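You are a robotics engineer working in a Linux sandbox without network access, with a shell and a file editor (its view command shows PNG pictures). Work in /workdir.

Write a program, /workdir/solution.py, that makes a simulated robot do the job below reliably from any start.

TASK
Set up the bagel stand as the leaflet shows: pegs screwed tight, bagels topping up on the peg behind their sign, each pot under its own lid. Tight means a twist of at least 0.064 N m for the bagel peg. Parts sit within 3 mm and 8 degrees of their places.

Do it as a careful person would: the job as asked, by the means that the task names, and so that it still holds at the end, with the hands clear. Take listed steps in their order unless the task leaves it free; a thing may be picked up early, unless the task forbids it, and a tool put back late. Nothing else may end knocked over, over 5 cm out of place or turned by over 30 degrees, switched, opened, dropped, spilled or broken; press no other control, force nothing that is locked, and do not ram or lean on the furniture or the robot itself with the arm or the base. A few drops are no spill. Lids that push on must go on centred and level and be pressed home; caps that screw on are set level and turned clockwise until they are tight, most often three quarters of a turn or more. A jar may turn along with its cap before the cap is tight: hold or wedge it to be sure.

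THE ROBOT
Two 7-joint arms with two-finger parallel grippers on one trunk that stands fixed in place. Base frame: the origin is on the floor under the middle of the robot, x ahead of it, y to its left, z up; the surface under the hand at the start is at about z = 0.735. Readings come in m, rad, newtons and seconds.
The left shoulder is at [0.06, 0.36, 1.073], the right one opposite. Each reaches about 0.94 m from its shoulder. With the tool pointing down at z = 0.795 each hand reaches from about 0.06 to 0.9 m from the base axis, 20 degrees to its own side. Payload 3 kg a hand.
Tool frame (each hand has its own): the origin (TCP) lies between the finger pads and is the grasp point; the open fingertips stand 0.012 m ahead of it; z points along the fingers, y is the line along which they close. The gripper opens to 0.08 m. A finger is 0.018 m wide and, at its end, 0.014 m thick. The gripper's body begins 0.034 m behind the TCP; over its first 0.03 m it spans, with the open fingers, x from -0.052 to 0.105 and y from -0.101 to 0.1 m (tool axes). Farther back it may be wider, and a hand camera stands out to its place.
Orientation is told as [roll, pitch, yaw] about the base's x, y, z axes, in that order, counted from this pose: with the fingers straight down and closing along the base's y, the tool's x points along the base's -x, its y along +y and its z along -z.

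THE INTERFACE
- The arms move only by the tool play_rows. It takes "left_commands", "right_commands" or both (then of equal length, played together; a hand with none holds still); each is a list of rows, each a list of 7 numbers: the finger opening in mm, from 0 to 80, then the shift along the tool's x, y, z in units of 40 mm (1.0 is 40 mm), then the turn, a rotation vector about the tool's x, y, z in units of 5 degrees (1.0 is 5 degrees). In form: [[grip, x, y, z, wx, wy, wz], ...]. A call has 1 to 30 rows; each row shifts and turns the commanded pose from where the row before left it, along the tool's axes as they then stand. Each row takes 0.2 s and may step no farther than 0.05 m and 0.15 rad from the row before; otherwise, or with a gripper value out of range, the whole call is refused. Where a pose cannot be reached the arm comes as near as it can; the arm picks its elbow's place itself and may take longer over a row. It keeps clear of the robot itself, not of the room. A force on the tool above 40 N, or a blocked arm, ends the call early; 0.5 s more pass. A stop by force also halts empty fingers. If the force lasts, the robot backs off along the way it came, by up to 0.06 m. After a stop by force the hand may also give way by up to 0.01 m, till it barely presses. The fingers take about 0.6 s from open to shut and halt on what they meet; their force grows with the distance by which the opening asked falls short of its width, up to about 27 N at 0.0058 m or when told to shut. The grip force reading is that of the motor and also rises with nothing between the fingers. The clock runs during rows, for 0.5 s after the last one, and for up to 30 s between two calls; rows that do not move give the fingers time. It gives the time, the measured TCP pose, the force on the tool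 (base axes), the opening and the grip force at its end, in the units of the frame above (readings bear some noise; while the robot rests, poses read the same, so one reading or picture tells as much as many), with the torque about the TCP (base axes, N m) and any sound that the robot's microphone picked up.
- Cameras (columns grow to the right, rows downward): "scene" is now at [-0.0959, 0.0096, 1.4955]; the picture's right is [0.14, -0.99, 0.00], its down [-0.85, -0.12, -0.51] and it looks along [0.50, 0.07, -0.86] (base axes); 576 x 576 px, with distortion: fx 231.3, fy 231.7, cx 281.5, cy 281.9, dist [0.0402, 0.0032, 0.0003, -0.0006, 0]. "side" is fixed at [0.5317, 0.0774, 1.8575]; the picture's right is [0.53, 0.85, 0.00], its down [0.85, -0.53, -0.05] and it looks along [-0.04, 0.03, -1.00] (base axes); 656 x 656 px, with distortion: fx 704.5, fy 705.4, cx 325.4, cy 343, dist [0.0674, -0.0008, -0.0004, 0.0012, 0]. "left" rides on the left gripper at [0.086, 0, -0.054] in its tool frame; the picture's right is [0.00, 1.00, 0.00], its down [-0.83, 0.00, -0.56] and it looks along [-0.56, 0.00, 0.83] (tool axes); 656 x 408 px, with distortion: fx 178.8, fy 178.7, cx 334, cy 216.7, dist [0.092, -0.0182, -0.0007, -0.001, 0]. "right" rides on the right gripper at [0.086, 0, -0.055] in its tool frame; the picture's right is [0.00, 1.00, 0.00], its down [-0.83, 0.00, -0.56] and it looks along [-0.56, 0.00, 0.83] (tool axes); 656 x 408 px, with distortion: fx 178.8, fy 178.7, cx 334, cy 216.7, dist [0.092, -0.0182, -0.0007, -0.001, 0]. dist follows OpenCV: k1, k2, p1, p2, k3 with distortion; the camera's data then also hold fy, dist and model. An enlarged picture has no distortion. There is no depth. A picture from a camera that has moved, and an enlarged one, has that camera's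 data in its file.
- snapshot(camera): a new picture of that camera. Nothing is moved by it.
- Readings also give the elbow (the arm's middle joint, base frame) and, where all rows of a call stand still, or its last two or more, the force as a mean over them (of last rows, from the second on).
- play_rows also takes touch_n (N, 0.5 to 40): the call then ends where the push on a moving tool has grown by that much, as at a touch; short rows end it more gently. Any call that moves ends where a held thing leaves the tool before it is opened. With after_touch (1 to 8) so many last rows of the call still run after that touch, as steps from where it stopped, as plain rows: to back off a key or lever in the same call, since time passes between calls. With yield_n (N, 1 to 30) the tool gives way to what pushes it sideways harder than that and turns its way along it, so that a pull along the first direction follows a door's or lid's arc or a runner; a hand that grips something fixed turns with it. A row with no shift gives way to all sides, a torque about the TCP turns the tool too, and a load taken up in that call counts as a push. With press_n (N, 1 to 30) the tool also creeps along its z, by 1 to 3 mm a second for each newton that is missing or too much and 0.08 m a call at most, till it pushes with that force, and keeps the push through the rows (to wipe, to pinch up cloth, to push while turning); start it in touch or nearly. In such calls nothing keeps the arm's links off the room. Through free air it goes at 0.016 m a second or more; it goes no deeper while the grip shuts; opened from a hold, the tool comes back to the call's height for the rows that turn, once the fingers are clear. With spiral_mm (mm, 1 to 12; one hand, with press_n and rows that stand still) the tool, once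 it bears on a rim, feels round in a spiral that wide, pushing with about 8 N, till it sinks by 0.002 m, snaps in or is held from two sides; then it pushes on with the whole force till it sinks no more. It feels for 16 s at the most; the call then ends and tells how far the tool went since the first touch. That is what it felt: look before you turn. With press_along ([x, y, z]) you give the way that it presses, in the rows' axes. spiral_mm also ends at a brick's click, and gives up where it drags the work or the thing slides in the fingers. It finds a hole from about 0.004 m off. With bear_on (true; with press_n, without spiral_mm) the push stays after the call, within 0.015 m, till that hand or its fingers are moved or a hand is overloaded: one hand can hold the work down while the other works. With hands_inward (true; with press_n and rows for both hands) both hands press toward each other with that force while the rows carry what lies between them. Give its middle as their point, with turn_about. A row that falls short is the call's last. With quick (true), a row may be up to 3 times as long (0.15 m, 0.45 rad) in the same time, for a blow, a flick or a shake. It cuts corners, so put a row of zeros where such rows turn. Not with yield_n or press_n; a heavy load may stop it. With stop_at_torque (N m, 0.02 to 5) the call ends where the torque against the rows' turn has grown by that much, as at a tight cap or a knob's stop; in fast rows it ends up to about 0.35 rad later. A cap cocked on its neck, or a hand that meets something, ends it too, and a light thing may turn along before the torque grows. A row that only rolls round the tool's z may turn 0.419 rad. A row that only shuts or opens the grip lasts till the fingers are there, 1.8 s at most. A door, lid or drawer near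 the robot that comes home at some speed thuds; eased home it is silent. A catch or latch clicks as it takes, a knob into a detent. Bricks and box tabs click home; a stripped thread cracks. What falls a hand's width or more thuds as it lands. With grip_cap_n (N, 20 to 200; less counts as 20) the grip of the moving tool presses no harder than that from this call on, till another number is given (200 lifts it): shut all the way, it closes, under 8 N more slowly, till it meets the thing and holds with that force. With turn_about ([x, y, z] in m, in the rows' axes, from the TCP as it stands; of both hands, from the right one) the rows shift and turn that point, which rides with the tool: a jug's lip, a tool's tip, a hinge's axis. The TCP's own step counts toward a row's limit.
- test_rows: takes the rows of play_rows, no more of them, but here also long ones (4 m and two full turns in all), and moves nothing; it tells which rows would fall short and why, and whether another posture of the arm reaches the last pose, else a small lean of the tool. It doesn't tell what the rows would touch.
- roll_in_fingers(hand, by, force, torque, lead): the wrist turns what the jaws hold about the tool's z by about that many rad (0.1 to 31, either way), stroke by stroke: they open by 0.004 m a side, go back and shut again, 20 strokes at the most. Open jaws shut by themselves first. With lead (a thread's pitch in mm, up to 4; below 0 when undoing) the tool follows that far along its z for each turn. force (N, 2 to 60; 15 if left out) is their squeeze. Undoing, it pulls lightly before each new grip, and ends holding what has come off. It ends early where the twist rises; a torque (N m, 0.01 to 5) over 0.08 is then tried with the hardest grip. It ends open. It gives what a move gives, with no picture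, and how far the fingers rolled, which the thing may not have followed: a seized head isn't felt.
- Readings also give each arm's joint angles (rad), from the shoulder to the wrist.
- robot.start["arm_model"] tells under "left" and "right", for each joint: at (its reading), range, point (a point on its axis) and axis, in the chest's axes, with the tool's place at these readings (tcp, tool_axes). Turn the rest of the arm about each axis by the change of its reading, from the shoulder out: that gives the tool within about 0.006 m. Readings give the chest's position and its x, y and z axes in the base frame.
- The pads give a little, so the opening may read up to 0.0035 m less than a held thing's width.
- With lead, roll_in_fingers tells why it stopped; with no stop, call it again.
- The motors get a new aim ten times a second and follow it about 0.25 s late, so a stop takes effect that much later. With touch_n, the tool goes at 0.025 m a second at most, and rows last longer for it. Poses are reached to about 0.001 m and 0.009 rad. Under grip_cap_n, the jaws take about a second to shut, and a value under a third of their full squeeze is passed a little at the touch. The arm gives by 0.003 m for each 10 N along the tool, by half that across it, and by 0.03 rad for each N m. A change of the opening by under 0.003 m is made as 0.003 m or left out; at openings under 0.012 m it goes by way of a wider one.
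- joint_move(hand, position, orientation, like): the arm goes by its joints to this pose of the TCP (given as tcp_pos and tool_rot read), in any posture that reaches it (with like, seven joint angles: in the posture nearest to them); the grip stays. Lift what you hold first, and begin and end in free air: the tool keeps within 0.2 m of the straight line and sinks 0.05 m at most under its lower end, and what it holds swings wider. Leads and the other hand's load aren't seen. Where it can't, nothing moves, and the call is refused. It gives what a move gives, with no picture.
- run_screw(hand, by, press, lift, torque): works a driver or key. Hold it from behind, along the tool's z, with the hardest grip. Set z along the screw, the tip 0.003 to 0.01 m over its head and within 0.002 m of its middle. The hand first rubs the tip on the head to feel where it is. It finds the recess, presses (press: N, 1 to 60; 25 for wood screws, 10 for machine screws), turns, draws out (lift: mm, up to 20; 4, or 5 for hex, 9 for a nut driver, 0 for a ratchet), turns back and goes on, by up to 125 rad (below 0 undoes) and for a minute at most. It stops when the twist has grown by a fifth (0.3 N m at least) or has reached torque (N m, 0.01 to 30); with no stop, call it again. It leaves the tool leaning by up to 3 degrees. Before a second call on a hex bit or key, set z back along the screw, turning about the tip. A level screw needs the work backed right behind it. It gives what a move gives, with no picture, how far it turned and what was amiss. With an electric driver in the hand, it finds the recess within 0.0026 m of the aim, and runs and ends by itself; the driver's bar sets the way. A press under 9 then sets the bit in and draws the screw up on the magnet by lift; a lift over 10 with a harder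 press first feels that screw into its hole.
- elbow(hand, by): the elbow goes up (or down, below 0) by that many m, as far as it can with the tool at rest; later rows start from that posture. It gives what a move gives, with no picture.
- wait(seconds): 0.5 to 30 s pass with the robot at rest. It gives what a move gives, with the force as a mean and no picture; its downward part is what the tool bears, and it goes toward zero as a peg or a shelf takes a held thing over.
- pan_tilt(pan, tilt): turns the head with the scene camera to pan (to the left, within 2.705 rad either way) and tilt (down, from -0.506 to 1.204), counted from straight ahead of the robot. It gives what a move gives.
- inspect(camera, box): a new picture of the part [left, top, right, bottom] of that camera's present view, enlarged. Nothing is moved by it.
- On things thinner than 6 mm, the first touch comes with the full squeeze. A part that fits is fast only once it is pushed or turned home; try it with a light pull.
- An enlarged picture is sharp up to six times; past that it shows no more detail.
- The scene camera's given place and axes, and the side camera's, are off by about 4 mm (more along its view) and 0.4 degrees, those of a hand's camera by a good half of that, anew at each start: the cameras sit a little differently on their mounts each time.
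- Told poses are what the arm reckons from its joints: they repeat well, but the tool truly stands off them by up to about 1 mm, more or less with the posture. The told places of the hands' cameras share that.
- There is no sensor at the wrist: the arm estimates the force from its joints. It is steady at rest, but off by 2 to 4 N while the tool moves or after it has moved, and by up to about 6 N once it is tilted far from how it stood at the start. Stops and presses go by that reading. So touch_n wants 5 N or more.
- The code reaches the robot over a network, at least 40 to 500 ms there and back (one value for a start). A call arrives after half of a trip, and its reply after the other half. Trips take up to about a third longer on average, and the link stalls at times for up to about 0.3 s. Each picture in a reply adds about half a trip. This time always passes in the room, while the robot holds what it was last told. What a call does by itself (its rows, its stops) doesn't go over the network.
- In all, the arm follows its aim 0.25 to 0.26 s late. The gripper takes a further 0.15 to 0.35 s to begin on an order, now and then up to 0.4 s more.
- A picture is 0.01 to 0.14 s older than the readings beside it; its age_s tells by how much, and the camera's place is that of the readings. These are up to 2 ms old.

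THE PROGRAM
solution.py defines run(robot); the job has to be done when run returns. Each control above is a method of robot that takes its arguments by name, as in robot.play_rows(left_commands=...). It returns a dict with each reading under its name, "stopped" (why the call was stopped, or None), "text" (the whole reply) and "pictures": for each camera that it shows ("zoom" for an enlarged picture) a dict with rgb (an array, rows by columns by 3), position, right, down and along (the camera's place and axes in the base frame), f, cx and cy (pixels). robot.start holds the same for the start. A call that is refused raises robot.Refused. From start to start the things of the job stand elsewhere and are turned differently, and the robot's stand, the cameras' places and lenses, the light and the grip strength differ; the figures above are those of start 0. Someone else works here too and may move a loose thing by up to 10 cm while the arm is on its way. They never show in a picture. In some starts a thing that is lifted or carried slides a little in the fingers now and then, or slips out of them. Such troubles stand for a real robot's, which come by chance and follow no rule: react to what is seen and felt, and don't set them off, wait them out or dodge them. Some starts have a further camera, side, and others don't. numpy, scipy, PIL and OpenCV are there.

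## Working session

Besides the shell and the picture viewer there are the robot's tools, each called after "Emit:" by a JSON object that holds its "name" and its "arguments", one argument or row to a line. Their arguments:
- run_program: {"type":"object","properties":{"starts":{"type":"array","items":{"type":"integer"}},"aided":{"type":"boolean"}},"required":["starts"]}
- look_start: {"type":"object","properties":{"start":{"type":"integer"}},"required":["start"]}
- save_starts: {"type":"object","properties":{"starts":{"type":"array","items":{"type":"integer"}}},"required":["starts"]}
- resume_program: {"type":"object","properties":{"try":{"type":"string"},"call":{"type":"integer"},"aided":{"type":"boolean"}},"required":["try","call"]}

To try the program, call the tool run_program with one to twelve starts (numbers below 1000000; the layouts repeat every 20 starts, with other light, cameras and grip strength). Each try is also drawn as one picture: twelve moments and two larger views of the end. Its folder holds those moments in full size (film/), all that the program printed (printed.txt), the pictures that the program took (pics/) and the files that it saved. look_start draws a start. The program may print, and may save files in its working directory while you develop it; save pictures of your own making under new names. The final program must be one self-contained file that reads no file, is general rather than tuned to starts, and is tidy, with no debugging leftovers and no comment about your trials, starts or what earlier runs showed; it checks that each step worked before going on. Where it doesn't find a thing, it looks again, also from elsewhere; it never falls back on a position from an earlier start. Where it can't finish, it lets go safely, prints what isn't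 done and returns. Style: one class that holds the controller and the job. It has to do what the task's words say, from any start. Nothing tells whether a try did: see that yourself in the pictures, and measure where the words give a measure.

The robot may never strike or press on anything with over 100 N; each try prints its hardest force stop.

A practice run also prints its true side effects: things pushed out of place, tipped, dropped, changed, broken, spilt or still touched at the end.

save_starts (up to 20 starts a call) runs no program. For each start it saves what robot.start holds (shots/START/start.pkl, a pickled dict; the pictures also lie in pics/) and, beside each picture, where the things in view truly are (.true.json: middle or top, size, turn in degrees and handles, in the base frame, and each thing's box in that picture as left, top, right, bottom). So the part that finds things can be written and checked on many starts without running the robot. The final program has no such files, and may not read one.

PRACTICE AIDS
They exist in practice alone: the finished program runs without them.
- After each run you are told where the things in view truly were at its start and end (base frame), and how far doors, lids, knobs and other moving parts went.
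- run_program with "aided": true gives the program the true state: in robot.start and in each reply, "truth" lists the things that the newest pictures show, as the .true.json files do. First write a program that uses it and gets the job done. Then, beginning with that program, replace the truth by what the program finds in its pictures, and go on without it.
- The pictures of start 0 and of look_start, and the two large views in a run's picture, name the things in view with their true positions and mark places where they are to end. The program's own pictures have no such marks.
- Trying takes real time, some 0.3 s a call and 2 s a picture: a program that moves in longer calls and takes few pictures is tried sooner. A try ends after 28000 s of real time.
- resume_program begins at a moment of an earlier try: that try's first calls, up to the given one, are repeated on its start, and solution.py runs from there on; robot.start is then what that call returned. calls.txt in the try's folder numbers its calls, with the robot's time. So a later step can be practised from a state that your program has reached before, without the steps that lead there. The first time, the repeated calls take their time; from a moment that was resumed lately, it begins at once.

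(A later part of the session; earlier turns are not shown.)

```bash
cd /workdir && sed -n 272,492p dev/job.py
```

```text
        """Finds the table and all that is on it with the head's camera, then the board with the hands' cameras."""
        self.surveyed = False
        for hand in SIDES:
            self.move(hand, [shifted(self.tool(hand), (REST[hand][2, 3] - self.tool(hand)[2, 3]) * UP)])
            self.rest(hand)
        wide = self.look("scene", np.array([0.6, 0.17, TABLE]), 0.75)
        self.find_table(wide)
        for thing in self.fixtures + self.loose():
            thing.pose = None
        for fixture in self.fixtures:
            self.locate([wide], fixture)
        if any(fixture.pose is None for fixture in self.fixtures):
            self.search(lambda: all(fixture.pose is not None for fixture in self.fixtures), 0.32)
            for hand in SIDES:
                self.rest(hand)
        self.move_board(self.board.pose)
        views = [self.look("scene", np.array([0.58, y, TABLE]), 0.38) for y in (-0.13, 0.2, 0.52)]
        for part in self.loose():
            if part.pose is None:
                self.locate(views, part)
        for view in views:
            self.read_toppings(view)
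        for hand in SIDES:
            self.calibrate(hand)
        self.surveyed = True

    def search(self, found, height):
        """Looks all over the table with the hands' cameras till something is found."""
        points = self.spots(0.2)
        if self.tray.pose is not None:
            points = np.vstack([middle_of(self.tray), points])
        for point in points:
            hand = "left" if point[1] > 0.1 else "right"
            self.make_way_for(hand)
            self.travel(hand, self.vantage(hand, point, height, SIDES[hand] * 45 * DEG))
            view = self.look(hand, point, 1.3 * height)
            self.refresh(view)
            self.read_toppings(view)
            if found():
                return
        raise RuntimeError("it is nowhere to be seen")

    def vantage(self, hand, point, height, twist):
        """A free pose in reach from which the hand's camera sees the point, with the wrist turned so."""
        inward = unit((SHOULDERS[hand] - point) * [1, 1, 0])
        yaw = bearing(-inward) + twist - SIDES[hand] * 45 * DEG
        ahead = 0.675 * (height + 0.054) - 0.086
        tool = tool_pose(point + height * UP - ahead * np.array([np.cos(yaw), np.sin(yaw), 0]), yaw)
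        pieces, points = hand_pieces(80 * MM), self.obstacles()
        for _ in range(25):
            if in_reach(hand, tool) and clearance(hand, tool, pieces, points, TABLE) > 25 * MM:
                break
            tool = shifted(tool, 0.02 * inward * np.sign(length(wrist_of(hand, tool)) - 0.3))
        return tool

    def calibrate(self, hand):
        """Looks at the board from three sides, which tells its pose and how the camera sits on the hand."""
        self.make_way_for(hand)
        views = []
        for turn, height in ((45, 0.17), (-10, 0.13), (100, 0.13)):
            self.travel(hand, self.vantage(hand, middle_of(self.board), height, SIDES[hand] * turn * DEG))
            views.append(self.look(hand, middle_of(self.board), 0.26))
        self.learn_table_tone(hand, views)
        share = 0
        for reach in (8 * MM, 2 * MM):
            share = fit_edges(views, self.board, self.around(self.board), [8 * MM, 8 * MM, 0.3 * MM],
                              [0, 0, 2 * DEG], reach, mount=[3 * MM] * 3 + [0.4 * DEG, 0.4 * DEG, 0])
        self.note("calibrated", hand, float(share))
        if share < 0.55:
            raise RuntimeError("the board is not as it seemed")
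        self.cameras[hand].mount = inverse(views[0].tool) @ views[0].pose
        self.move_board(self.board.pose)

    def loose(self):
        return [part for part in self.parts if not part.placed and not (self.load and self.load.thing is part)]

    def refresh(self, view):
        """Brings the loose things in a hand's picture up to date."""
        strayed = [fixture for fixture in self.fixtures if fixture.pose is None]
        for thing in self.loose():
            if thing.pose is None:
                strayed.append(thing)
                continue
            match, sight = match_of(view, thing, self.things(thing))
            if sight > 0.6 and (thing.rough or match < 0.5) and not self.locate([view], thing, 0.02):
                strayed.append(thing)
        for thing in strayed:
            self.locate([view], thing, None if thing.pose is None else 0.13)

    def read_toppings(self, view):
        for bagel in self.loose():
            if bagel.kind == "bagel" and bagel.pose is not None:
                bagel.flavour = topping_of(view, bagel, self.around(bagel)) or bagel.flavour

    def move_board(self, pose):
        """Notes a new pose of the board; what is set up on it goes along."""
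        self.board.pose = upright(np.r_[pose[:2, 3], TABLE], yaw_of(pose))
        for step in self.steps:
            if step.thing:
                step.thing.pose = self.board.pose @ step.place

    def measure_board(self, view, near):
        """The board's pose as this picture shows it round a point."""
        trial = new_thing("board", "board", self.board.pose)
        share = fit_edges([view], trial, self.around(self.board), [2 * MM, 2 * MM, 0.7 * MM],
                          [0.1 * DEG, 0.1 * DEG, 0.6 * DEG], 3 * MM, near)
        self.note("board", float(share), (trial.pose[:3, 3] - self.board.pose[:3, 3]) / MM, (yaw_of(trial.pose) - yaw_of(self.board.pose)) / DEG)
        if share < 0.55:
            self.surveyed = False
            raise RuntimeError("the board is not where it was")
        self.move_board(trial.pose)
        return trial.pose

    def measure_load(self, view):
        """Finds how the held thing sits in the fingers, where it may have slid or swung; False if that fails."""
        load, thing, others = self.load, self.load.thing, self.around(self.load.thing)
        if len(visible_edges(view, thing, others)[0]) < 0.75 * len(visible_edges(view, thing, [])[0]):
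            self.note("load hidden")
            return True
        starts = [view.tool @ inverse(load.grasp)]
        evidence, best = evidence_for(view, thing, self.things(thing)), 0
        for pitch in np.arange(-40, 41, 5) * DEG:
            pose = view.tool @ frame(spin([0, pitch, 0])) @ inverse(load.grasp)
            slides = np.array([(x, 0, z) for x in range(-12, 13, 3) for z in range(-9, 25, 3)]) * MM
            origins = pose[:3, 3] + slides @ view.tool[:3, :3].T
            totals = agreement(view, thing.shape, evidence, pose[:3, :3], origins)[0]
            if totals.max() > best:
                best, starts[1:] = totals.max(), [frame(pose[:3, :3], origins[totals.argmax()])]
        trials = []
        for start, doubt in zip(starts, (0.4 * MM, 2 * MM)):
            thing.pose = start
            for reach in (5 * MM, 2 * MM):
                share = fit_edges([view], thing, others, [doubt, doubt, 2 * MM], [2 * DEG] * 3, reach,
                                  pivot=view.tool[:3, 3])
            trials.append((share - 0.1 * len(trials), thing.pose))
        share, pose = max(trials, key=lambda trial: trial[0])
        thing.pose = pose
        self.note("load", *[float(t[0]) for t in trials], float(match_of(view, thing, self.things(thing))[0]), (inverse(view.tool) @ pose @ load.taken)[:3, 3] / MM, spin_of((inverse(view.tool) @ pose @ load.taken)[:3, :3]) / DEG)
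        if share > 0.45:
            load.grasp = inverse(pose) @ view.tool
        thing.pose = view.tool @ inverse(load.grasp)
        return share > 0.45

    # ------------------------------------------------------------ planning

    def obstacles(self, *but):
        held = [self.load.thing] if self.load else []
        points = np.vstack([np.zeros((0, 3))] + [apply(thing.pose, thing.shape.cloud)
                                                 for thing in self.things(self.tray, *held, *but)])
        return points[points[:, 2] > TABLE + 5 * MM]

    def site(self, thing, pose):
        """A pose of a thing, with what the hand has to keep clear of there."""
        floor = self.support(pose[None, :3, 3])[0]
        under = [other for other in self.parts if other.placed and length(other.pose[:2, 3] - pose[:2, 3]) < 10 * MM]
        points = self.obstacles(thing, *under)
        return Record(pose=pose, floor=floor,
                      points=points[(length(points[:, :2] - pose[:2, 3]) < 0.33) & (points[:, 2] > floor + MM)])

    def best_tool(self, hand, kind, site, grasp, opening):
        """The merit (zero at best) and the pose of the tool that holds a thing at a site with the most room."""
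        pieces, twist, choices = hand_pieces(opening), twist_of(hand, self.tool(hand)), []
        for turn in range(0, 360, 180 if kind == "sign" else 15):
            tool = site.pose @ upright((0, 0, 0), turn * DEG) @ grasp
            if in_reach(hand, tool) and in_reach(hand, shifted(tool, 0.08 * UP)) and not any(
                    hand == other and np.allclose(tool[:2], pose[:2], atol=0.02) for other, pose in self.beyond_reach):
                strain = max(length(wrist_of(hand, tool)) - 0.685, 0) / 0.01 + (twist_of(hand, tool) / 2.4) ** 8
                choices.append((strain + abs(twist_of(hand, tool) - twist) / 1.5 + (1 + tool[2, 2]) * 25, tool))
        best = (-np.inf, None)
        for cost, tool in sorted(choices, key=lambda choice: choice[0]):
            if -cost > best[0]:
                room = clearance(hand, tool, pieces, site.points, site.floor)
                eye = apply(tool, self.cameras[hand].mount[:3, 3]) + 15 * MM * UP
                merit = -cost - 15 * max(1 - room / ROOMY, 0) ** 2 - 5 * (not in_sight(eye, site.pose[:3, 3], site.points))
                if room > 1.5 * MM and merit > best[0]:
                    best = (merit, tool)
        return best

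    def holds(self, thing, site, room, tilts=TILTS):
        """For each hand and grasp that can be used at a site: its merit, its tool pose and the thing's width."""
        found = {}
        for hand in SIDES:
            for tilt in tilts:
                for index, (grasp, width) in enumerate(grasps_of(thing.kind, tilt * DEG)):
                    merit, tool = self.best_tool(hand, thing.kind, site, grasp, width + 2 * room)
                    if tool is not None:
                        found[hand, tilt, index] = Record(merit=merit - index / 4, hand=hand, tool=tool, width=width)
        return found

    def best_transfer(self, picks, puts):
        plans = [Record(merit=pick.merit + puts[key].merit - (pick.hand != self.busy_hand), pick=pick, put=puts[key])
                 for key, pick in picks.items() if key in puts]
        return max(plans, key=lambda plan: plan.merit, default=Record(merit=-np.inf))

    def free_spots(self, thing, towards):
        """Bare places on the table with room for the thing, those on the way to a point first."""
        spots = self.spots(25 * MM)
        spots = spots[(distance_to_pieces([self.table], spots) < -50 * MM)
                      & np.all([length((spots - shoulder)[:, :2]) < 0.77 for shoulder in SHOULDERS.values()], axis=0)]
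        points = np.vstack([self.obstacles(thing), apply(self.tray.pose, self.tray.shape.cloud)])
        room = cKDTree(points[:, :2]).query(spots[:, :2])[0]
        spots, room = spots[room > 45 * MM], room[room > 45 * MM]
        detour = length(spots - middle_of(thing)) + length(spots - towards) / 2
        return spots[np.argsort(detour - 6 * np.minimum(room, 0.08))]

    def plan(self, thing, step):
        """How to bring a thing to its place: at once, or by way of a spot from where that can be done."""
        picks = self.holds(thing, self.site(thing, thing.pose), 8 * MM)
        goal = self.board.pose @ step.place
        puts = self.holds(thing, self.site(thing, goal), 4 * MM, step.tilts)
        best, enough = self.best_transfer(picks, puts), max((put.merit for put in puts.values()), default=-np.inf) - 10
        best.via = None
        for spot in self.free_spots(thing, goal[:3, 3])[:24:3] if best.merit < enough and picks else ():
            for turn in resting_turns(thing.kind)[::2]:
                site = self.site(thing, frame(turn, spot))
                halts = self.holds(thing, site, 8 * MM)
                plan = self.best_transfer(picks, halts)
                plan.merit += self.best_transfer(halts, puts).merit - 3
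                if plan.merit > best.merit:
                    best, plan.via = plan, site.pose
            if best.merit > enough:
```

```bash
cd /workdir && cat dev/geo.py dev/vis.py
```

```text
"""Sets up the bagel stand: pegs, bagels, signs, pots and lids, in the leaflet's order."""
from types import SimpleNamespace as Record

import cv2
import numpy as np
from scipy.spatial import ConvexHull, cKDTree
from scipy.spatial.transform import Rotation

MM = 0.001
DEG = np.pi / 180
UP = np.array([0.0, 0.0, 1.0])
DOWN = np.diag([-1.0, 1.0, -1.0])  # the tool's axes at zero roll, pitch and yaw
TABLE = 0.735


# ---------------------------------------------------------------- poses

def spin(vector):
    return Rotation.from_rotvec(vector).as_matrix()


def spin_of(matrix):
    return Rotation.from_matrix(matrix).as_rotvec()


def frame(turn=np.eye(3), origin=(0, 0, 0)):
    pose = np.eye(4)
    pose[:3, :3], pose[:3, 3] = turn, origin
    return pose


def inverse(pose):
    return frame(pose[:3, :3].T, -pose[:3, :3].T @ pose[:3, 3])


def apply(pose, points):
    return np.asarray(points) @ pose[:3, :3].T + pose[:3, 3]


def shifted(pose, by):
    return frame(pose[:3, :3], pose[:3, 3] + by)


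def upright(origin, yaw=0.0):
    return frame(spin(yaw * UP), origin)


def tool_pose(origin, yaw, tilt=0.0):
    """Fingers down, closing along a level line; a tilt above zero lifts the camera's side."""
    return frame(spin(yaw * UP) @ DOWN @ spin([0, tilt, 0]), origin)


def yaw_of(pose):
    return np.arctan2(-pose[0, 1], pose[1, 1])


def wrap(angle):
    return (angle + np.pi) % (2 * np.pi) - np.pi


def length(vectors):
    return np.linalg.norm(vectors, axis=-1)


def unit(vectors):
    return vectors / np.maximum(length(vectors), 1e-12)[..., None]


# ---------------------------------------------------------------- shapes of the things

def make_shape(profile, colours, core=None, grain=3.0):
    """A body whose profile (mm) is swept round the z axis, or round a flat rectangle of half sides core."""
    points, paints = [np.array(profile[0], float)], []
    for index, (a, b) in enumerate(zip(profile, profile[1:])):
        count = int(np.ceil(length(np.subtract(b, a)) / grain))
        points += list(np.linspace(a, b, count + 1)[1:])
        paints += [colours.get(index, 0)] * count
    radius, height = np.array(points).T
    if core is None:
        angle = np.arange(48) * np.pi / 24
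        outline = radius[:, None, None] * np.stack([np.cos(angle), np.sin(angle)], -1)
    else:
        corners = np.array([[1, -1], [1, 1], [-1, 1], [-1, -1], [1, -1]], float)
        sides = 2 * (np.array(core) + radius.max())
        ring = np.vstack([np.linspace(corners[i], corners[i + 1], int(sides[(i + 1) % 2] / grain) + 1,
                                      endpoint=False) for i in range(4)])
        outline = (radius[:, None, None] + core) * ring
    rings = np.dstack([outline, np.broadcast_to(height[:, None], outline.shape[:2])]) * MM
    ahead = np.roll(rings, -1, 1)
    areas = np.cross(ahead[1:] - rings[:-1], rings[1:] - ahead[:-1]) / 2
    number = np.arange(areas[..., 0].size).reshape(areas.shape[:2])
    starts = np.vstack([rings[1:-1].reshape(-1, 3), rings[:-1].reshape(-1, 3)])
    ends = np.vstack([ahead[1:-1].reshape(-1, 3), rings[1:].reshape(-1, 3)])
    pairs = np.vstack([np.stack([number[:-1], number[1:]], -1).reshape(-1, 2),
                       np.stack([np.roll(number, 1, 1), number], -1).reshape(-1, 2)])
    normals = unit(areas.reshape(-1, 3))
    raster = np.zeros((int(height.max() * 4) + 80, int(radius.max() * 4) + 40), np.uint8)
    cv2.fillPoly(raster, [np.round(np.array(profile) * 4 + [0, 40]).astype(np.int32)], 1)
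    field = cv2.distanceTransform(1 - raster, cv2.DIST_L2, 5) - cv2.distanceTransform(raster, cv2.DIST_L2, 5)
    vertices = rings.reshape(-1, 3)
    spread = np.unique(np.round(vertices / (max(grain, 4) * MM)), axis=0, return_index=True)[1]
    sizes = length(areas).ravel()
    chunks = [rings[radius > radius.max() / 2].reshape(-1, 3), rings[radius <= radius.max() / 2].reshape(-1, 3)]
    return Record(core=core, height=height.max() * MM, field=field * MM / 4,
                  cloud=vertices[spread], hull=vertices[ConvexHull(vertices).vertices],
                  chunks=[chunk[ConvexHull(chunk).vertices] for chunk in chunks],
                  faces=(rings[:-1] + rings[1:] + ahead[:-1] + ahead[1:]).reshape(-1, 3) / 4,
                  normals=normals, paints=np.repeat(paints, rings.shape[1]),
                  spots=np.searchsorted(np.cumsum(sizes), sizes.sum() * (np.arange(409) + 0.5) / 409),
                  edges=(starts + ends) / 2, runs=unit(ends - starts), pairs=pairs,
                  sharp=(normals[pairs[:, 0]] * normals[pairs[:, 1]]).sum(1) < 0.3)


def distance_to(thing, points):
    """Signed distance from points to a thing's surface; true up to 10 mm."""
    shape, local = thing.shape, apply(inverse(thing.pose), points) / MM
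    if shape.core is None:
        radius = np.hypot(local[..., 0], local[..., 1])
    else:
        radius = (np.abs(local[..., :2]) - shape.core).max(-1)
    rows = np.clip(local[..., 2] * 4 + 40.5, 0, shape.field.shape[0] - 1).astype(int)
    columns = np.clip(radius * 4 + 0.5, 0, shape.field.shape[1] - 1).astype(int)
    return shape.field[rows, columns]


def make_slab(half_x, half_y, height, bevel, grain, feet=0):
    r = half_y
    profile = [(0, feet), (r - bevel, feet), (r, feet + bevel), (r, height - bevel), (r - bevel, height), (0, height)]
    return make_shape(profile, {}, (half_x - half_y, 0), grain)


SHAPES = {
    "peg": make_shape([(0, 0), (20, 0), (20, 11.7), (18.7, 13), (6.5, 13), (6.5, 91), (3.5, 95), (0, 95)], {}),
    "bagel": make_shape([(19.4 + 10.3 * np.sin(a) * (1 + np.cos(a) ** 2 / 12), 10 - 10 * np.cos(a) * (1 + np.sin(a) ** 2 / 12))
                         for a in np.arange(26) * np.pi / 12], {}),
    "sign": make_slab(25, 5, 34, 0.5, 2),
    "pot": make_shape([(0, 0), (22.5, 0), (24, 1.5), (24, 33), (23, 34), (20.5, 34), (20.5, 22), (0, 22)],
                      {5: 2, 6: 1}),
    "lid": make_shape([(0, 0), (18, 0), (20, 4), (20, 6), (25, 6), (25, 9), (15, 11.5), (6.5, 12), (7.5, 24),
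                       (5, 27), (0, 27)], {}),
    "board": make_slab(150, 100, 25, 0.3, 6, feet=3),
    "tray": make_slab(130, 130, 7, 0.5, 8),
    "leaflet": make_slab(212, 150, 2, 0.2, 10),
}

STUDS = np.array([[-100, 55, 25], [0, 55, 25], [100, 55, 25]]) * MM
SLOTS = np.array([[-100, -5, 25], [0, -5, 25], [100, -5, 25]]) * MM
WELLS = np.array([[-50, -60, 25], [50, -60, 25]]) * MM


def make_rims():
    """Points on the rims of the board's slots and wells, and the way that each rim runs (anticlockwise)."""
    corners = np.array([[1, -1, 0], [1, 1, 0], [-1, 1, 0], [-1, -1, 0], [1, -1, 0]]) * [25.75, 5.75, 0] * MM
    slot = np.vstack([np.linspace(a, b, 24 if i % 2 else 12)[2:-2] for i, (a, b) in enumerate(zip(corners, corners[1:]))])
    slot_runs = np.vstack([[unit(b - a)] * (20 if i % 2 else 8) for i, (a, b) in enumerate(zip(corners, corners[1:]))])
    angle = np.arange(48) * np.pi / 24
    well = np.stack([np.cos(angle), np.sin(angle), 0 * angle], -1)
    return (np.vstack([c + slot for c in SLOTS] + [c + 24.8 * MM * well for c in WELLS]),
            np.vstack([slot_runs] * 3 + [np.cross(UP, well)] * 2))


RIMS, RIM_RUNS = make_rims()


def convex(corners):
    return Record(corners=corners, planes=np.unique(ConvexHull(corners).equations.round(6), axis=0))


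def hand_pieces(opening):
    """The hand as convex pieces in the tool's frame: six of the fingers, then five of the body."""
    def piece(*layers):
        return convex(np.array([(x, y, -h) for h, xs, ys in layers for x in xs for y in ys]) * MM)

    pieces = []
    for side in (-1, 1):
        def span(inner, outer):
            return side * (opening / MM / 2 + inner), side * (opening / MM / 2 + outer)
        pieces += [piece((-12, (-7, 7), span(0, 14.5)), (-9, (-9, 9), span(0, 14.5)), (6.5, (-9, 9), span(0, 14.5))),
                   piece((6.5, (-9, 9), span(7, 15)), (24, (-10.5, 10.5), span(16, 27))),
                   piece((23, (-10.5, 10.5), span(10, 27)), (35, (-10.5, 10.5), span(10, 27)))]
    return pieces + [
        piece((34, (-14, 14), (-96, 96)), (48, (-20, 20), (-102, 102)), (100, (-24, 24), (-102, 102))),
        piece((44, (-53, -27), (-21, 21)), (85, (-53, -27), (-21, 21))),
        piece((52, (97,), (-15, 15)), (62, (75,), (-15, 15)), (72, (111,), (-15, 15)), (86, (92,), (-15, 15))),
        piece((70, (82,), (-8, 8)), (81, (87,), (-8, 8)), (90, (28,), (-8, 8)), (101, (32,), (-8, 8))),
        piece((95, (-33, 33), (-33, 33)), (108, (-48, 48), (-90, 90)), (145, (-48, 48), (-90, 90)),
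              (290, (-50, 50), (-50, 50)))]


def distance_to_pieces(pieces, points):
    """A lower bound of the distance from points to the nearest of some convex pieces."""
    return np.min([(points @ p.planes[:, :3].T + p.planes[:, 3]).max(-1) for p in pieces], axis=0)


# ---------------------------------------------------------------- pictures

def project(view, points):
    local = apply(inverse(view.pose), points)
    return view.centre + view.focal * local[..., :2] / np.maximum(local[..., 2:], 0.005)


def on_level(view, pixels, height):
    rays = np.concatenate([(pixels - view.centre) / view.focal, np.ones_like(pixels[..., :1])], -1) @ view.pose[:3, :3].T
    return view.pose[:3, 3] + rays * (height - view.pose[2, 3]) / np.minimum(rays[..., 2:], -1e-3)


def in_picture(view, pixels, margin=0):
    return ((pixels >= margin) & (pixels <= np.array(view.image.shape[1::-1]) - 1 - margin)).all(-1)


def sample(image, pixels):
    grid = np.asarray(pixels, np.float32).reshape(-1, pixels.shape[-2], 2)
    values = cv2.remap(image, grid, None, cv2.INTER_LINEAR, borderMode=cv2.BORDER_CONSTANT)
    return values.reshape(pixels.shape[:-1] + image.shape[2:])


def hidden(view, points, thing, others):
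    """Which points the thing itself, other things or the fingers hide from the camera."""
    steps = np.arange(2, 150, 2.0)[:, None] * MM
    rays = points[:, None] + steps * unit(view.pose[:3, 3] - points)[:, None]
    blocked = (distance_to(thing, rays) < -0.6 * MM).any(1)
    for other in others:
        if other is not thing:
            blocked |= (distance_to(other, rays) < (-0.6 if other.kind == "board" else 1.2) * MM).any(1)
    if view.fingers:
        blocked |= (distance_to_pieces(view.fingers, apply(inverse(view.tool), rays)) < 1.2 * MM).any(1)
    return blocked


def visible_edges(view, thing, others):
    """Points on a thing's outline and creases (own frame), their directions, and which are dark on their left."""
    shape = thing.shape
    eye = apply(inverse(thing.pose), view.pose[:3, 3])
    facing = (((eye - shape.faces) * shape.normals).sum(1) > 0)[shape.pairs]
    chosen = (facing[:, 0] != facing[:, 1]) | (facing.all(1) & shape.sharp)
    if thing.kind == "bagel":
        chosen &= length(shape.edges[:, :2]) > 20 * MM
    points, runs = shape.edges[chosen], (shape.runs * np.where(facing[:, :1], 1, -1))[chosen]
    rim = np.full(len(points), thing.kind == "bagel")
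    if thing.kind == "board":
        points, runs, rim = np.vstack([points, RIMS]), np.vstack([runs, RIM_RUNS]), np.r_[rim, [True] * len(RIMS)]
    placed = apply(thing.pose, points)
    seen = in_picture(view, project(view, placed), 4)
    seen[seen] = ~hidden(view, placed[seen], thing, others)
    return points[seen], runs[seen], rim[seen]


def without_seeds(view, image):
    size = int(view.focal * 1.5 * MM / (view.pose[2, 3] - TABLE)) * 2 + 3
    return cv2.morphologyEx(image, cv2.MORPH_CLOSE, cv2.getStructuringElement(cv2.MORPH_ELLIPSE, (size, size)))


def edge_image(view, thing):
    """The picture in which a thing's edges show best: for a bagel, how much more red than blue there is."""
    if thing.kind != "bagel":
        return view.image
    return np.dstack([without_seeds(view, view.image[..., 0] - view.image[..., 2])] * 3)


def edge_offsets(view, image, points, runs, rim, reach):
    """How far off each point the picture's edge lies (m, across the sight), and how that varies with the point."""
    eye = view.pose[:3, 3]
    pixels = project(view, points)
    along = unit(project(view, points + 0.1 * MM * runs) - pixels)
    across = np.stack([-along[:, 1], along[:, 0]], -1)
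    slope = np.stack([((project(view, points + 0.1 * MM * axis) - pixels) * across).sum(1) for axis in np.eye(3)], -1)
    scale = np.maximum(length(slope) / (0.1 * MM), 1.0)
    width = np.maximum(reach * scale, 2.0)
    count = int(min(np.ceil(1.5 * width.max()), 60)) + 1
    steps = np.arange(-count, count + 1.0)
    line = pixels[:, None] + steps[:, None] * across[:, None]
    profile = sum(sample(image, line + k * along[:, None]) for k in (-1.5, 0, 1.5)) / 3
    change = profile[:, 2:] - profile[:, :-2]
    strength = np.where(rim[:, None], np.maximum(change.sum(-1), 0) / 3 ** 0.5, length(change))
    strength *= in_picture(view, line[:, 1:-1], 3)
    before, here, after = strength[:, :-2], strength[:, 1:-1], strength[:, 2:]
    merit = np.sqrt(here) * ((here > before) & (here >= after)) * np.exp(-0.5 * (steps[2:-2] / width[:, None]) ** 2)
    best = (np.arange(len(points)), merit.argmax(1))
    bend = np.minimum(before[best] - 2 * here[best] + after[best], -1e-6)
    offset = steps[2:-2][best[1]] + np.clip((before[best] - after[best]) / (2 * bend), -0.5, 0.5)
    trust = np.clip(here[best] / 0.12 - 0.2, 0, 1) * (merit[best] > 0)
    return offset / scale, unit(slope), trust, scale


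def fit_edges(views, thing, others, shift, turn, reach=4 * MM, near=None, mount=None, pivot=None):
    """Moves a thing till its edges lie on those in the pictures; returns the share of them that do.

    shift and turn are the doubts about its pose along and about the base's axes. Edges close to the point
    near count most. With mount, the doubts about the camera's place on the hand, that is corrected too.
    The thing turns about its middle, or about the pivot.
    """
    pivot = thing.shape.height / 2 * UP if pivot is None else apply(inverse(thing.pose), pivot)
    doubts = np.r_[shift, turn, mount if mount is not None else []] + 1e-7
    moved, share = np.zeros(len(doubts)), 0.0
    images = [edge_image(view, thing) for view in views]
    for stage, span in enumerate(np.r_[np.geomspace(reach, 0.5 * MM, 7), 0.5 * MM]):
        middle = apply(thing.pose, pivot)
        if stage % 3 == 0:
            edges = [visible_edges(view, thing, others) for view in views]
        slopes, offsets, weights, grains = [], [], [], []
        for view, image, (points, runs, rim) in zip(views, images, edges):
            if not len(points):
                continue
            points, runs = apply(thing.pose, points), runs @ thing.pose[:3, :3].T
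            offset, normal, trust, scale = edge_offsets(view, image, points, runs, rim, span)
            slope = [normal, np.cross(points - middle, normal)]
            if mount is not None:
                slope += [-normal @ view.tool[:3, :3], -np.cross(points - view.pose[:3, 3], normal) @ view.tool[:3, :3]]
            grain = 0.15 * MM + 0.5 / scale
            closeness = 1.0 if near is None else 1 / (1 + (length(points - near) / 0.06) ** 2)
            slopes.append(np.hstack(slope))
            offsets.append(offset)
            weights.append(trust * closeness / (4 * grain ** 2))
            grains.append(grain)
        if sum(map(len, offsets)) < 12:
            return 0.0
        slopes, offsets, weights, grains = map(np.concatenate, (slopes, offsets, weights, grains))
        step = np.zeros(len(doubts))
        for _ in range(6):
            robust = weights / (1 + ((offsets - slopes @ step) / (grains + span / 3)) ** 2) ** 2
            step = np.linalg.solve(slopes.T * robust @ slopes + np.diag(doubts ** -2),
                                   slopes.T * robust @ offsets - moved / doubts ** 2)
        moved += step
        thing.pose = frame(spin(step[3:6]), middle + step[:3]) @ shifted(thing.pose, -middle)
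        if mount is not None:
            for view in views:
                local = inverse(view.tool) @ view.pose
                view.pose = view.tool @ frame(spin(step[9:]) @ local[:3, :3], local[:3, 3] + step[6:9])
        share = np.mean((np.abs(offsets - slopes @ step) < 1.5 * grains) & (weights > 0))
    return share
```

```bash
cd /workdir && cat dev/find.py dev/arm.py dev/dbg.py dev/xa.py dev/x9.py dev/x8.py dev/t.py dev/t13.py
```

```text
# ---------------------------------------------------------------- finding things by their colours

# Against the table's colour: log red / green, log blue / green, log brightness; then the spread of each.
COLOURS = {
    "table": [(0, 0, -0.1, 0.035, 0.04, 0.35)],
    "blue": [(-0.1, 0.42, -0.3, 0.1, 0.1, 0.4), (-0.38, 0.58, -0.65, 0.08, 0.07, 0.3)],
    "green": [(-0.17, -0.26, -0.35, 0.06, 0.11, 0.35), (-0.34, -0.39, -0.65, 0.06, 0.07, 0.25)],
    "blue spread": [(0.35, -0.16, -0.45, 0.06, 0.08, 0.2)],
    "green spread": [(-0.02, -0.43, -0.3, 0.04, 0.07, 0.2)],
    "sesame": [(0.15, -0.02, 0.1, 0.035, 0.04, 0.3)],
    "poppy": [(0.07, 0.1, -1.05, 0.05, 0.07, 0.28), (0.26, 0.1, -1.4, 0.08, 0.07, 0.22)],
    "onion": [(0.68, -0.5, -0.45, 0.08, 0.16, 0.28), (0.66, -0.72, -0.95, 0.07, 0.22, 0.22)],
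    "dough": [(0.38, -0.28, -0.15, 0.07, 0.08, 0.3), (0.55, -0.36, -0.3, 0.1, 0.06, 0.25)],
    "beech": [(0.3, -0.16, -0.05, 0.045, 0.055, 0.25)],
    "board": [(0.42, -0.04, -0.6, 0.06, 0.05, 0.2)],
    "tray": [(0.13, 0.12, 0.25, 0.035, 0.04, 0.2), (0.42, -0.3, -0.15, 0.1, 0.07, 0.25)],
    "leaflet": [(0.13, 0.06, 0.1, 0.035, 0.04, 0.2)],
}
FIXTURES = ("leaflet", "board", "tray")


def tones(image):
    return np.dstack([image[..., 0] - image[..., 1], image[..., 2] - image[..., 1], image.mean(-1)])


def likeness(view, colour):
    """For each pixel, from 0 to 1, how far it has this colour."""
    if colour not in view.maps:
        models = np.array(COLOURS[colour], np.float32)
        apart = np.min([(((view.tones - model[:3]) / model[3:]) ** 2).sum(-1) for model in models], axis=0)
        view.maps[colour] = 1 / (1 + (apart / 7) ** 3)
    return view.maps[colour]


def cover(view, clouds):
    """The pixels that the convex hulls of these clouds of points take up."""
    mask = np.zeros(view.image.shape[:2], np.uint8)
    for cloud in clouds:
        ahead = cloud[apply(inverse(view.pose), cloud)[:, 2] > 0.01]
        if len(ahead) > 2:
            cv2.fillConvexPoly(mask, cv2.convexHull(np.round(project(view, ahead)).astype(np.int32)), 1)
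    return mask > 0


def evidence_for(view, thing, others):
    """For each pixel and each paint of the thing, from -1 to 1, how far it speaks for the thing."""
    body = likeness(view, thing.colour)
    if thing.kind == "bagel":
        body = without_seeds(view, body)
    spread = likeness(view, thing.colour + " spread") if thing.kind == "pot" else body
    evidence = 2 * np.dstack([body, np.maximum(spread, body / 2), np.maximum(spread, body)]) - 1
    if thing.kind in FIXTURES:
        evidence = np.maximum(evidence, -0.2 - 0.8 * likeness(view, "table")[..., None])
        evidence[~cover(view, [view.table])] *= 0.4
    clouds = [apply(other.pose, chunk) for other in others if other.kind not in ("board", "tray")
              for chunk in other.shape.chunks]
    clouds += [apply(view.tool, piece.corners) for piece in view.fingers]
    evidence[cover(view, clouds)] = -0.1
    return evidence


def agreement(view, shape, evidence, turn, origins):
    """The evidence summed over a shape's outline at each of these origins, and the size of that outline."""
    points = origins[:, None] + shape.faces[shape.spots] @ turn.T
    weights = np.maximum((unit(view.pose[:3, 3] - points) * (shape.normals[shape.spots] @ turn.T)).sum(-1), 0)
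    values = sample(evidence, project(view, points))[:, np.arange(len(shape.spots)), shape.paints[shape.spots]]
    return (weights * values).sum(1), weights.sum(1)


def best_match(view, thing, evidence, turns, spots, step):
    """The thing's likeliest pose, resting in one of these ways on one of these spots, and its match up to 1."""
    shape, best = thing.shape, Record(total=0.0)
    size = view.focal * np.ptp(shape.hull, axis=0).max() / np.median(length(spots - view.pose[:3, 3]))
    nearby = cv2.blur((evidence[..., 0] > 0).astype(np.float32), (int(size / 2) + 1,) * 2)
    promise = sample(nearby, project(view, spots + shape.height / 3 * UP)[:, None])[:, 0]
    spots = spots[np.argsort(-promise)[:min((promise > 0.1).sum(), 600)]]

    def consider(turn, origins):
        totals, sizes = agreement(view, shape, evidence, turn, origins)
        if totals.max() > best.total:
            i = totals.argmax()
            best.total, best.match, best.pose = totals[i], totals[i] / sizes[i], frame(turn, origins[i])

    for turn in turns if len(spots) else ():
        hull = shape.hull @ turn.T
        consider(turn, spots - np.r_[(hull.min(0) + hull.max(0))[:2] / 2, min(hull[:, 2].min(), 0)])
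    if best.total == 0:
        return None, 0.0
    around = np.array([(x, y, 0) for x in range(-2, 3) for y in range(-2, 3)])
    for scale in (1 / 2, 1 / 4, 1 / 8):
        pose = best.pose
        for yaw in np.arange(-2, 3) * 10 * DEG * scale if len(turns) > 1 else [0]:
            consider(spin(yaw * UP) @ pose[:3, :3], pose[:3, 3] + around * step * scale)
    return best.pose, best.match


def match_of(view, thing, others):
    """How well the colours show the thing where it is thought to be (up to 1), and the share of it in sight."""
    evidence = evidence_for(view, thing, others)
    in_sight = np.ones_like(evidence) * (evidence != np.float32(-0.1))
    (total, size), (seen, _) = (np.ravel(agreement(view, thing.shape, values, thing.pose[:3, :3], thing.pose[None, :3, 3]))
                                for values in (evidence * in_sight, in_sight))
    return total / max(seen, 1e-6), seen / size


def commonest_tone(views, points):
    """The tone that most of these points have."""
    found = []
    for view in views:
        pixels = project(view, points)
        found.append(sample(tones(view.image), pixels[None])[0][in_picture(view, pixels, 2)])
    found = np.vstack(found)
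    found = found[::len(found) // 800 + 1]
    alike = length((found[:, None] - found) * [1, 1, 0.15]) < 0.04
    return np.median(found[alike[alike.sum(1).argmax()]], axis=0)


def topping_of(view, bagel, others):
    """A bagel's flavour by its flakes or seeds; "plain" for its underside, None where too little of it shows."""
    around, across = np.meshgrid(np.arange(0, 360, 3) * DEG, np.arange(-45, 46, 7.5) * DEG)
    radius = 20 + 10 * np.sin(across)
    points = apply(bagel.pose, np.dstack([radius * np.cos(around), radius * np.sin(around), 10 + 10 * np.cos(across)]) * MM)
    pixels = project(view, points)
    seen = in_picture(view, pixels, 2) & ~hidden(view, points.reshape(-1, 3), bagel, others).reshape(around.shape)
    seen &= np.roll(seen, 3, 1)
    if seen.mean() < 0.3:
        return None
    found = sample(view.tones, pixels)
    red, blue, light = (found - np.roll(found, 3, 1))[seen].T
    if np.mean(found[seen][:, 0] > 0.55) > 0.1:
        return "onion"
    if np.mean((blue - red) * light) > 0.62 * np.var(light):
        return "sesame"
    return "poppy"


# ---------------------------------------------------------------- the arms

SIDES = {"left": 1, "right": -1}
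SHOULDERS = {hand: np.array([0.06, 0.36 * side, 1.073]) for hand, side in SIDES.items()}
REST = {"left": tool_pose([0.3, 0.68, 1.15], 0), "right": tool_pose([0.3, -0.58, 1.15], 0)}


def wrist_of(hand, tool):
    """The wrist joint's middle, from the shoulder."""
    axis = tool[:3, 2]
    flange = tool[:3, 3] - 0.207 * axis - SHOULDERS[hand]
    return flange - 0.088 * unit(flange - (flange @ axis) * axis)


def bearing(offset):
    return np.arctan2(offset[1], offset[0])


def twist_of(hand, tool):
    """How far the hand is turned from the middle of its last joint's range."""
    return wrap(yaw_of(tool) - bearing(wrist_of(hand, tool)) + SIDES[hand] * 45 * DEG)


def in_reach(hand, tool):
    wrist = wrist_of(hand, tool)
    return length(wrist[:2]) > 0.19 and length(wrist) < 0.703 and abs(twist_of(hand, tool)) < 152 * DEG


def swing(hand, start, goal):
    """Poses from start to goal, a row apart, that go round the shoulder and keep the wrist in its range."""
    ends = [pose[:3, 3] - SHOULDERS[hand] for pose in (start, goal)]
    polar = np.array([(length(end[:2]), bearing(end), end[2]) for end in ends])
    turn = np.diff([twist_of(hand, pose) + bearing(wrist_of(hand, pose)) for pose in (start, goal)])[0]
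    rest = spin_of(start[:3, :3].T @ spin(-turn * UP) @ goal[:3, :3])
    way = length((polar[1] - polar[0]) * [1, polar[:, 0].max(), 1])
    shares = np.linspace(0, 1, int(max(way / 0.04, np.hypot(turn, length(rest)) / 0.13)) + 2)
    return [frame(spin(share * turn * UP) @ start[:3, :3] @ spin(share * rest),
                  SHOULDERS[hand] + [radius * np.cos(angle), radius * np.sin(angle), height])
            for share, (radius, angle, height) in zip(shares, polar[0] + shares[:, None] * (polar[1] - polar[0]))]


def make_rows(start, poses, opening, pace=0.048, turn_pace=0.145):
    rows = []
    for goal in poses:
        turn, way = spin_of(start[:3, :3].T @ goal[:3, :3]), goal[:3, 3] - start[:3, 3]
        count = int(max(length(way) / pace, length(turn) / turn_pace)) + 1
        for index in range(count):
            shift = way @ start[:3, :3] @ spin(turn * index / count) / count
            rows.append(np.r_[opening / MM, shift / 0.04, turn / count / (5 * DEG)].tolist())
        start = goal
    return rows


def clearance(hand, tool, pieces, points, floor):
    """The least distance, up to 30 mm, of the hand and its wrist from these points and from the floor."""
    local = apply(inverse(tool), points)
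    close = local[(np.abs(local[:, :2] - [0.025, 0]) < [0.115, 0.135]).all(1) & (local[:, 2] < 0.13)]
    body = apply(tool, np.vstack([piece.corners for piece in pieces[6:11]]))
    return min(distance_to_pieces(pieces, close).min(initial=0.03), body[:, 2].min() - floor,
               length(points - SHOULDERS[hand] - wrist_of(hand, tool)).min(initial=1) - 0.075)


def in_sight(eye, target, points):
    """Whether the line of sight passes all these points with room to spare."""
    along = np.clip((points - eye) @ (target - eye) / length(target - eye) ** 2, 0, 0.8)
    return length(points - eye - along[:, None] * (target - eye)).min(initial=1) > 12 * MM


import pickle as _pk, time as _tm, traceback as _tb
np.set_printoptions(precision=2, suppress=True)
class _P(_pk.Pickler):
    def persistent_id(self, o):
        for k, s in SHAPES.items():
            if o is s: return k
class _U(_pk.Unpickler):
    def persistent_load(self, k): return SHAPES[k]
def _fmt(x):
    if isinstance(x, np.ndarray): return "[" + " ".join("%.4g" % round(float(v), 4 if np.abs(x).max() < 1.2 else 1) for v in x.ravel()) + "]"
    return "%.3g" % x if isinstance(x, float) else x
class Debug(BagelStand):
    n = 0
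    def __init__(self, robot, resume=None):
        if resume:
            self.__dict__ = _U(open("/workdir/runs/" + resume, "rb")).load()
            self.robot, self.state = robot, robot.start
        else:
            super().__init__(robot)
        self.f = open("log.txt", "w"); self.looks = {}
    def log(self, *a):
        print(self.n, "t=%.0f" % self.state.get("time", 0), *[_fmt(x) for x in a], file=self.f, flush=True)
    note = log
    def call(self, control, **k):
        self.n += 1
        r = super().call(control, **k)
        if r.get("stopped") or r.get("sound"): self.log(control, "STOPPED", str(r.get("stopped"))[:90], r.get("sound") or "")
        self.reply = r
        return r
    def look(self, name, point, radius):
        v = super().look(name, point, radius)
        self.looks[self.n] = dict(name=name, pose=v.pose, tool=v.tool, width=self.state.get(name + "_gripper_width"), table=self.cameras[name].table,
            things=[(t.kind, t.colour, t.flavour, t.placed, None if t.pose is None else t.pose.copy()) for t in (self.leaflet, self.board, self.tray, *self.parts)], truth=self.reply.get("truth"))
        if len(self.looks) % 10 == 0: self.dump()
        return v
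    def keep(self):
        _P(open("state_%d.pkl" % self.n, "wb")).dump({k: v for k, v in self.__dict__.items() if k not in ("robot", "state", "f", "looks", "reply")})
    def do_step(self, step):
        self.log("STEP", [s is step for s in self.steps].index(True), step.name); self.keep()
        return super().do_step(step)
    def report(self, text):
        self.log("REPORT", text)
        if "not done" in text or "set up" in text: print(text[:200])
        self.reports = getattr(self, "reports", 0) + 1
        if self.reports > 9: raise KeyError("too many troubles")
    def dump(self):
        _pk.dump(dict(looks=self.looks, table=None if self.table is None else self.table.corners, bare=self.bare, mounts={k: c.mount for k, c in self.cameras.items()}, tones={k: c.table for k, c in self.cameras.items()},
            things=[(t.kind, t.colour, t.flavour, t.placed, t.pose) for t in (self.leaflet, self.board, self.tray, *self.parts)], truth=self.robot.start.get("truth")), open("looks.pkl", "wb"))
def run(robot):
    j = Debug(robot)
    try:
        j.work()
    except Exception:
        j.log("CRASH", _tb.format_exc()); print("CRASH")
    j.dump()
def run(robot):
    j = Debug(robot, "017_start113/state_128.pkl")
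    old = j.steps; j.steps = j.make_steps()[:9]; j.surveyed = True; j.fixtures = [j.leaflet, j.board, j.tray]; j.reports = 5
    for a, b in zip(j.steps[:3], old): a.thing = b.thing
    try:
        j.work()
    except Exception:
        j.log("CRASH", _tb.format_exc()); print("CRASH")
    j.dump()
class X(Debug):
    def take(self, plan, clear):
        hand, thing, tool = plan.pick.hand, plan.thing, plan.pick.tool
        self.move_freely(hand, [shifted(tool, clear * UP), tool])
        W = lambda: self.state[hand + "_gripper_width"]
        rd = lambda: "%.1f/%.1f" % (W() / MM, self.state[hand + "_gripper_force"])
        for frm, a in self.series:
            self.set_fingers(hand, frm * MM); t0 = self.state["time"]; self.set_fingers(hand, a * MM); out = ["%.1fs" % (self.state["time"] - t0), rd()]
            t0 = self.state["time"]; self.set_fingers(hand, W() - 1.8 * MM); out += ["%.1fs" % (self.state["time"] - t0), rd()]
            for _ in range(2): self.call("wait", seconds=0.5); out.append(rd())
            self.log("G", thing.flavour[:3], frm, a, *out)
        t = self.tool(hand); s = self.move(hand, [shifted(t, 0.02 * UP)]); out = [bool(s), rd()]
        s = self.move(hand, [shifted(t, [0.03, 0, 0.05]), shifted(t, [-0.03, 0, 0.05]), shifted(t, 0.01 * UP)], pace=0.03); out += [bool(s), rd()]
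        self.move(hand, [t]); self.log("G lift", *out)
        self.set_fingers(hand, 0.076)
        self.move_freely(hand, [shifted(tool, 0.05 * UP)]); thing.placed = True
        return True
def run(robot):
    j = X(robot)
    j.survey(); j.calibrate("left")
    for k in range(3, 12):
        j.series = [(76, 60.3), (66, 60.3), (70, 60.3), (76, 60.3)]
        try:
            if not j.candidates(j.steps[k]): j.search(j.steps[k])
            j.fetch(j.steps[k])
        except RuntimeError as e: j.log("TROUBLE", e)
    j.dump()
import sys, json, pickle, glob, re, time
sys.path.insert(0,'/workdir/dev')
for _f in ('geo','vis','find'): exec(open(f'/workdir/dev/{_f}.py').read())
np.set_printoptions(precision=3,suppress=True,linewidth=200)
def tablecol(v):
    F=tones(v.image).reshape(-1,3); g=F[(F[:,0]<-0.04)&(F[:,1]<-0.04)&(F[:,1]>-0.3)]
    return np.median(g,0)
def mkview(f,tool=None,opening=None):
    c=json.load(open(f.replace('.png','.json')))
    rgb=cv2.imread(f)[...,::-1].copy()
    if 'dist' in c:
        K=np.array([[c['f'],0,c['cx']],[0,c['fy'],c['cy']],[0,0,1]]); K2=K.copy(); K2[1,1]=c['f']
        rgb=cv2.undistort(rgb,K,np.array(c['dist'],float),None,K2)
    Rm=Rotation.from_matrix(np.array([c['right'],c['down'],c['along']]).T).as_matrix()
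    v=Record(rgb=rgb,image=np.log(cv2.GaussianBlur(rgb.astype(np.float32),(0,0),0.8)+12),pose=frame(Rm,c['position']),focal=c['f'],centre=np.array([c['cx'],c['cy']]),fingers=[],tool=np.eye(4),maps={})
    v.tones=tones(v.image)-tablecol(v)
    if tool is not None: v.tool=tool; v.fingers=hand_pieces(opening)[:7]
    return v
def thing(kind,pose,colour=None): return Record(kind=kind,shape=SHAPES[kind],pose=pose,colour=colour)
def draw(v,things,others=(),scale=1):
    im=cv2.resize(v.rgb,None,fx=scale,fy=scale,interpolation=cv2.INTER_CUBIC)
    for t in things:
        p,r,rim=visible_edges(v,t,others)
        for u in project(v,apply(t.pose,p)):
            cv2.circle(im,tuple(np.round(((u+0.5)*scale-0.5)*8).astype(int)),5,(255,0,255),-1,cv2.LINE_AA,3)
    return im
def save(f,im): cv2.imwrite(f,np.ascontiguousarray(im[...,::-1]))
NOM=frame(Rotation.from_matrix(np.array([[0,1,0],[-0.8263,0,-0.5633],[-0.5633,0,0.8263]]).T).as_matrix(),[0.0857,0,-0.0546])
def handview(f,opening):
    v=mkview(f); v.tool=v.pose@inverse(NOM); v.fingers=hand_pieces(opening)[:7]; return v
def truth_things(tr):
    out=[]
    for t in tr:
        n=t['name']; k='board' if 'board' in n else 'bagel' if n.endswith('bagel') else 'sign' if 'sign' in n else 'lid' if 'lid' in n else 'pot' if 'pot' in n else None
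        if k is None: continue
        th=thing(k,upright(t['centre'][:2]+[t['foot_top_z'][0]],t['yaw']*DEG+(np.pi/2 if k=='board' else 0)),n.split()[0]); th.name=n; out.append(th)
    return out
def tile(ims,cols):
    H=max(i.shape[0] for i in ims); W=max(i.shape[1] for i in ims); rows=(len(ims)+cols-1)//cols
    M=np.zeros((rows*H,cols*W,3),np.uint8)
    for k,im in enumerate(ims): M[k//cols*H:k//cols*H+im.shape[0],k%cols*W:k%cols*W+im.shape[1]]=im
    return M
def load_run(run):
    D=pickle.load(open(run+'/looks.pkl','rb')); files=sorted(glob.glob(run+'/pics/*_zoom.png'),key=lambda f:int(f.split('/')[-1].split('_')[0]))
    D['files']=dict(zip(sorted(D['looks'])[::-1],files[::-1])); return D
def mkthings(L):
    out=[]
    for k,c,fl,pl,p in L:
        t=thing(k,p,c); t.flavour=fl; t.placed=pl
        if p is not None: out.append(t)
    return out
def run_view(D,n,final_mount=False):
    L=D['looks'][n]; v=mkview(D['files'][n]); v.pose=L['pose']; v.tool=L['tool']; v.name=L['name']
    if final_mount: v.pose=v.tool@D['mounts'][v.name]
    v.fingers=hand_pieces(L['width'])[:7] if L['width'] is not None else []
    v.tones=tones(v.image)-D['tones'][v.name]; v.table=D['table'][:len(D['table'])//2]+UP; return v
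def after(D,n):
    ns=[k for k in sorted(D['looks']) if k>n]
    return mkthings(D['looks'][ns[0]]['things'] if ns else D['things'])
exec(open('/workdir/dev/t.py').read())
def show(run,n,kind,scale=1.5):
    D=load_run(run); v=run_view(D,n); T=after(D,n); T0=mkthings(D['looks'][n]['things'])
    b=[t for t in T if t.kind=='board'][0]
    p=min([t for t in T0 if t.kind==kind],key=lambda t:length(t.pose[:3,3]-v.tool[:3,3]))
    return draw(v,[b,p],[t for t in T0 if t.kind not in('tray',)],scale)
if __name__=='__main__':
    save('v/a.png',tile([show('runs/'+r,n,k) for r,n,k in eval(sys.argv[1])],2))
```

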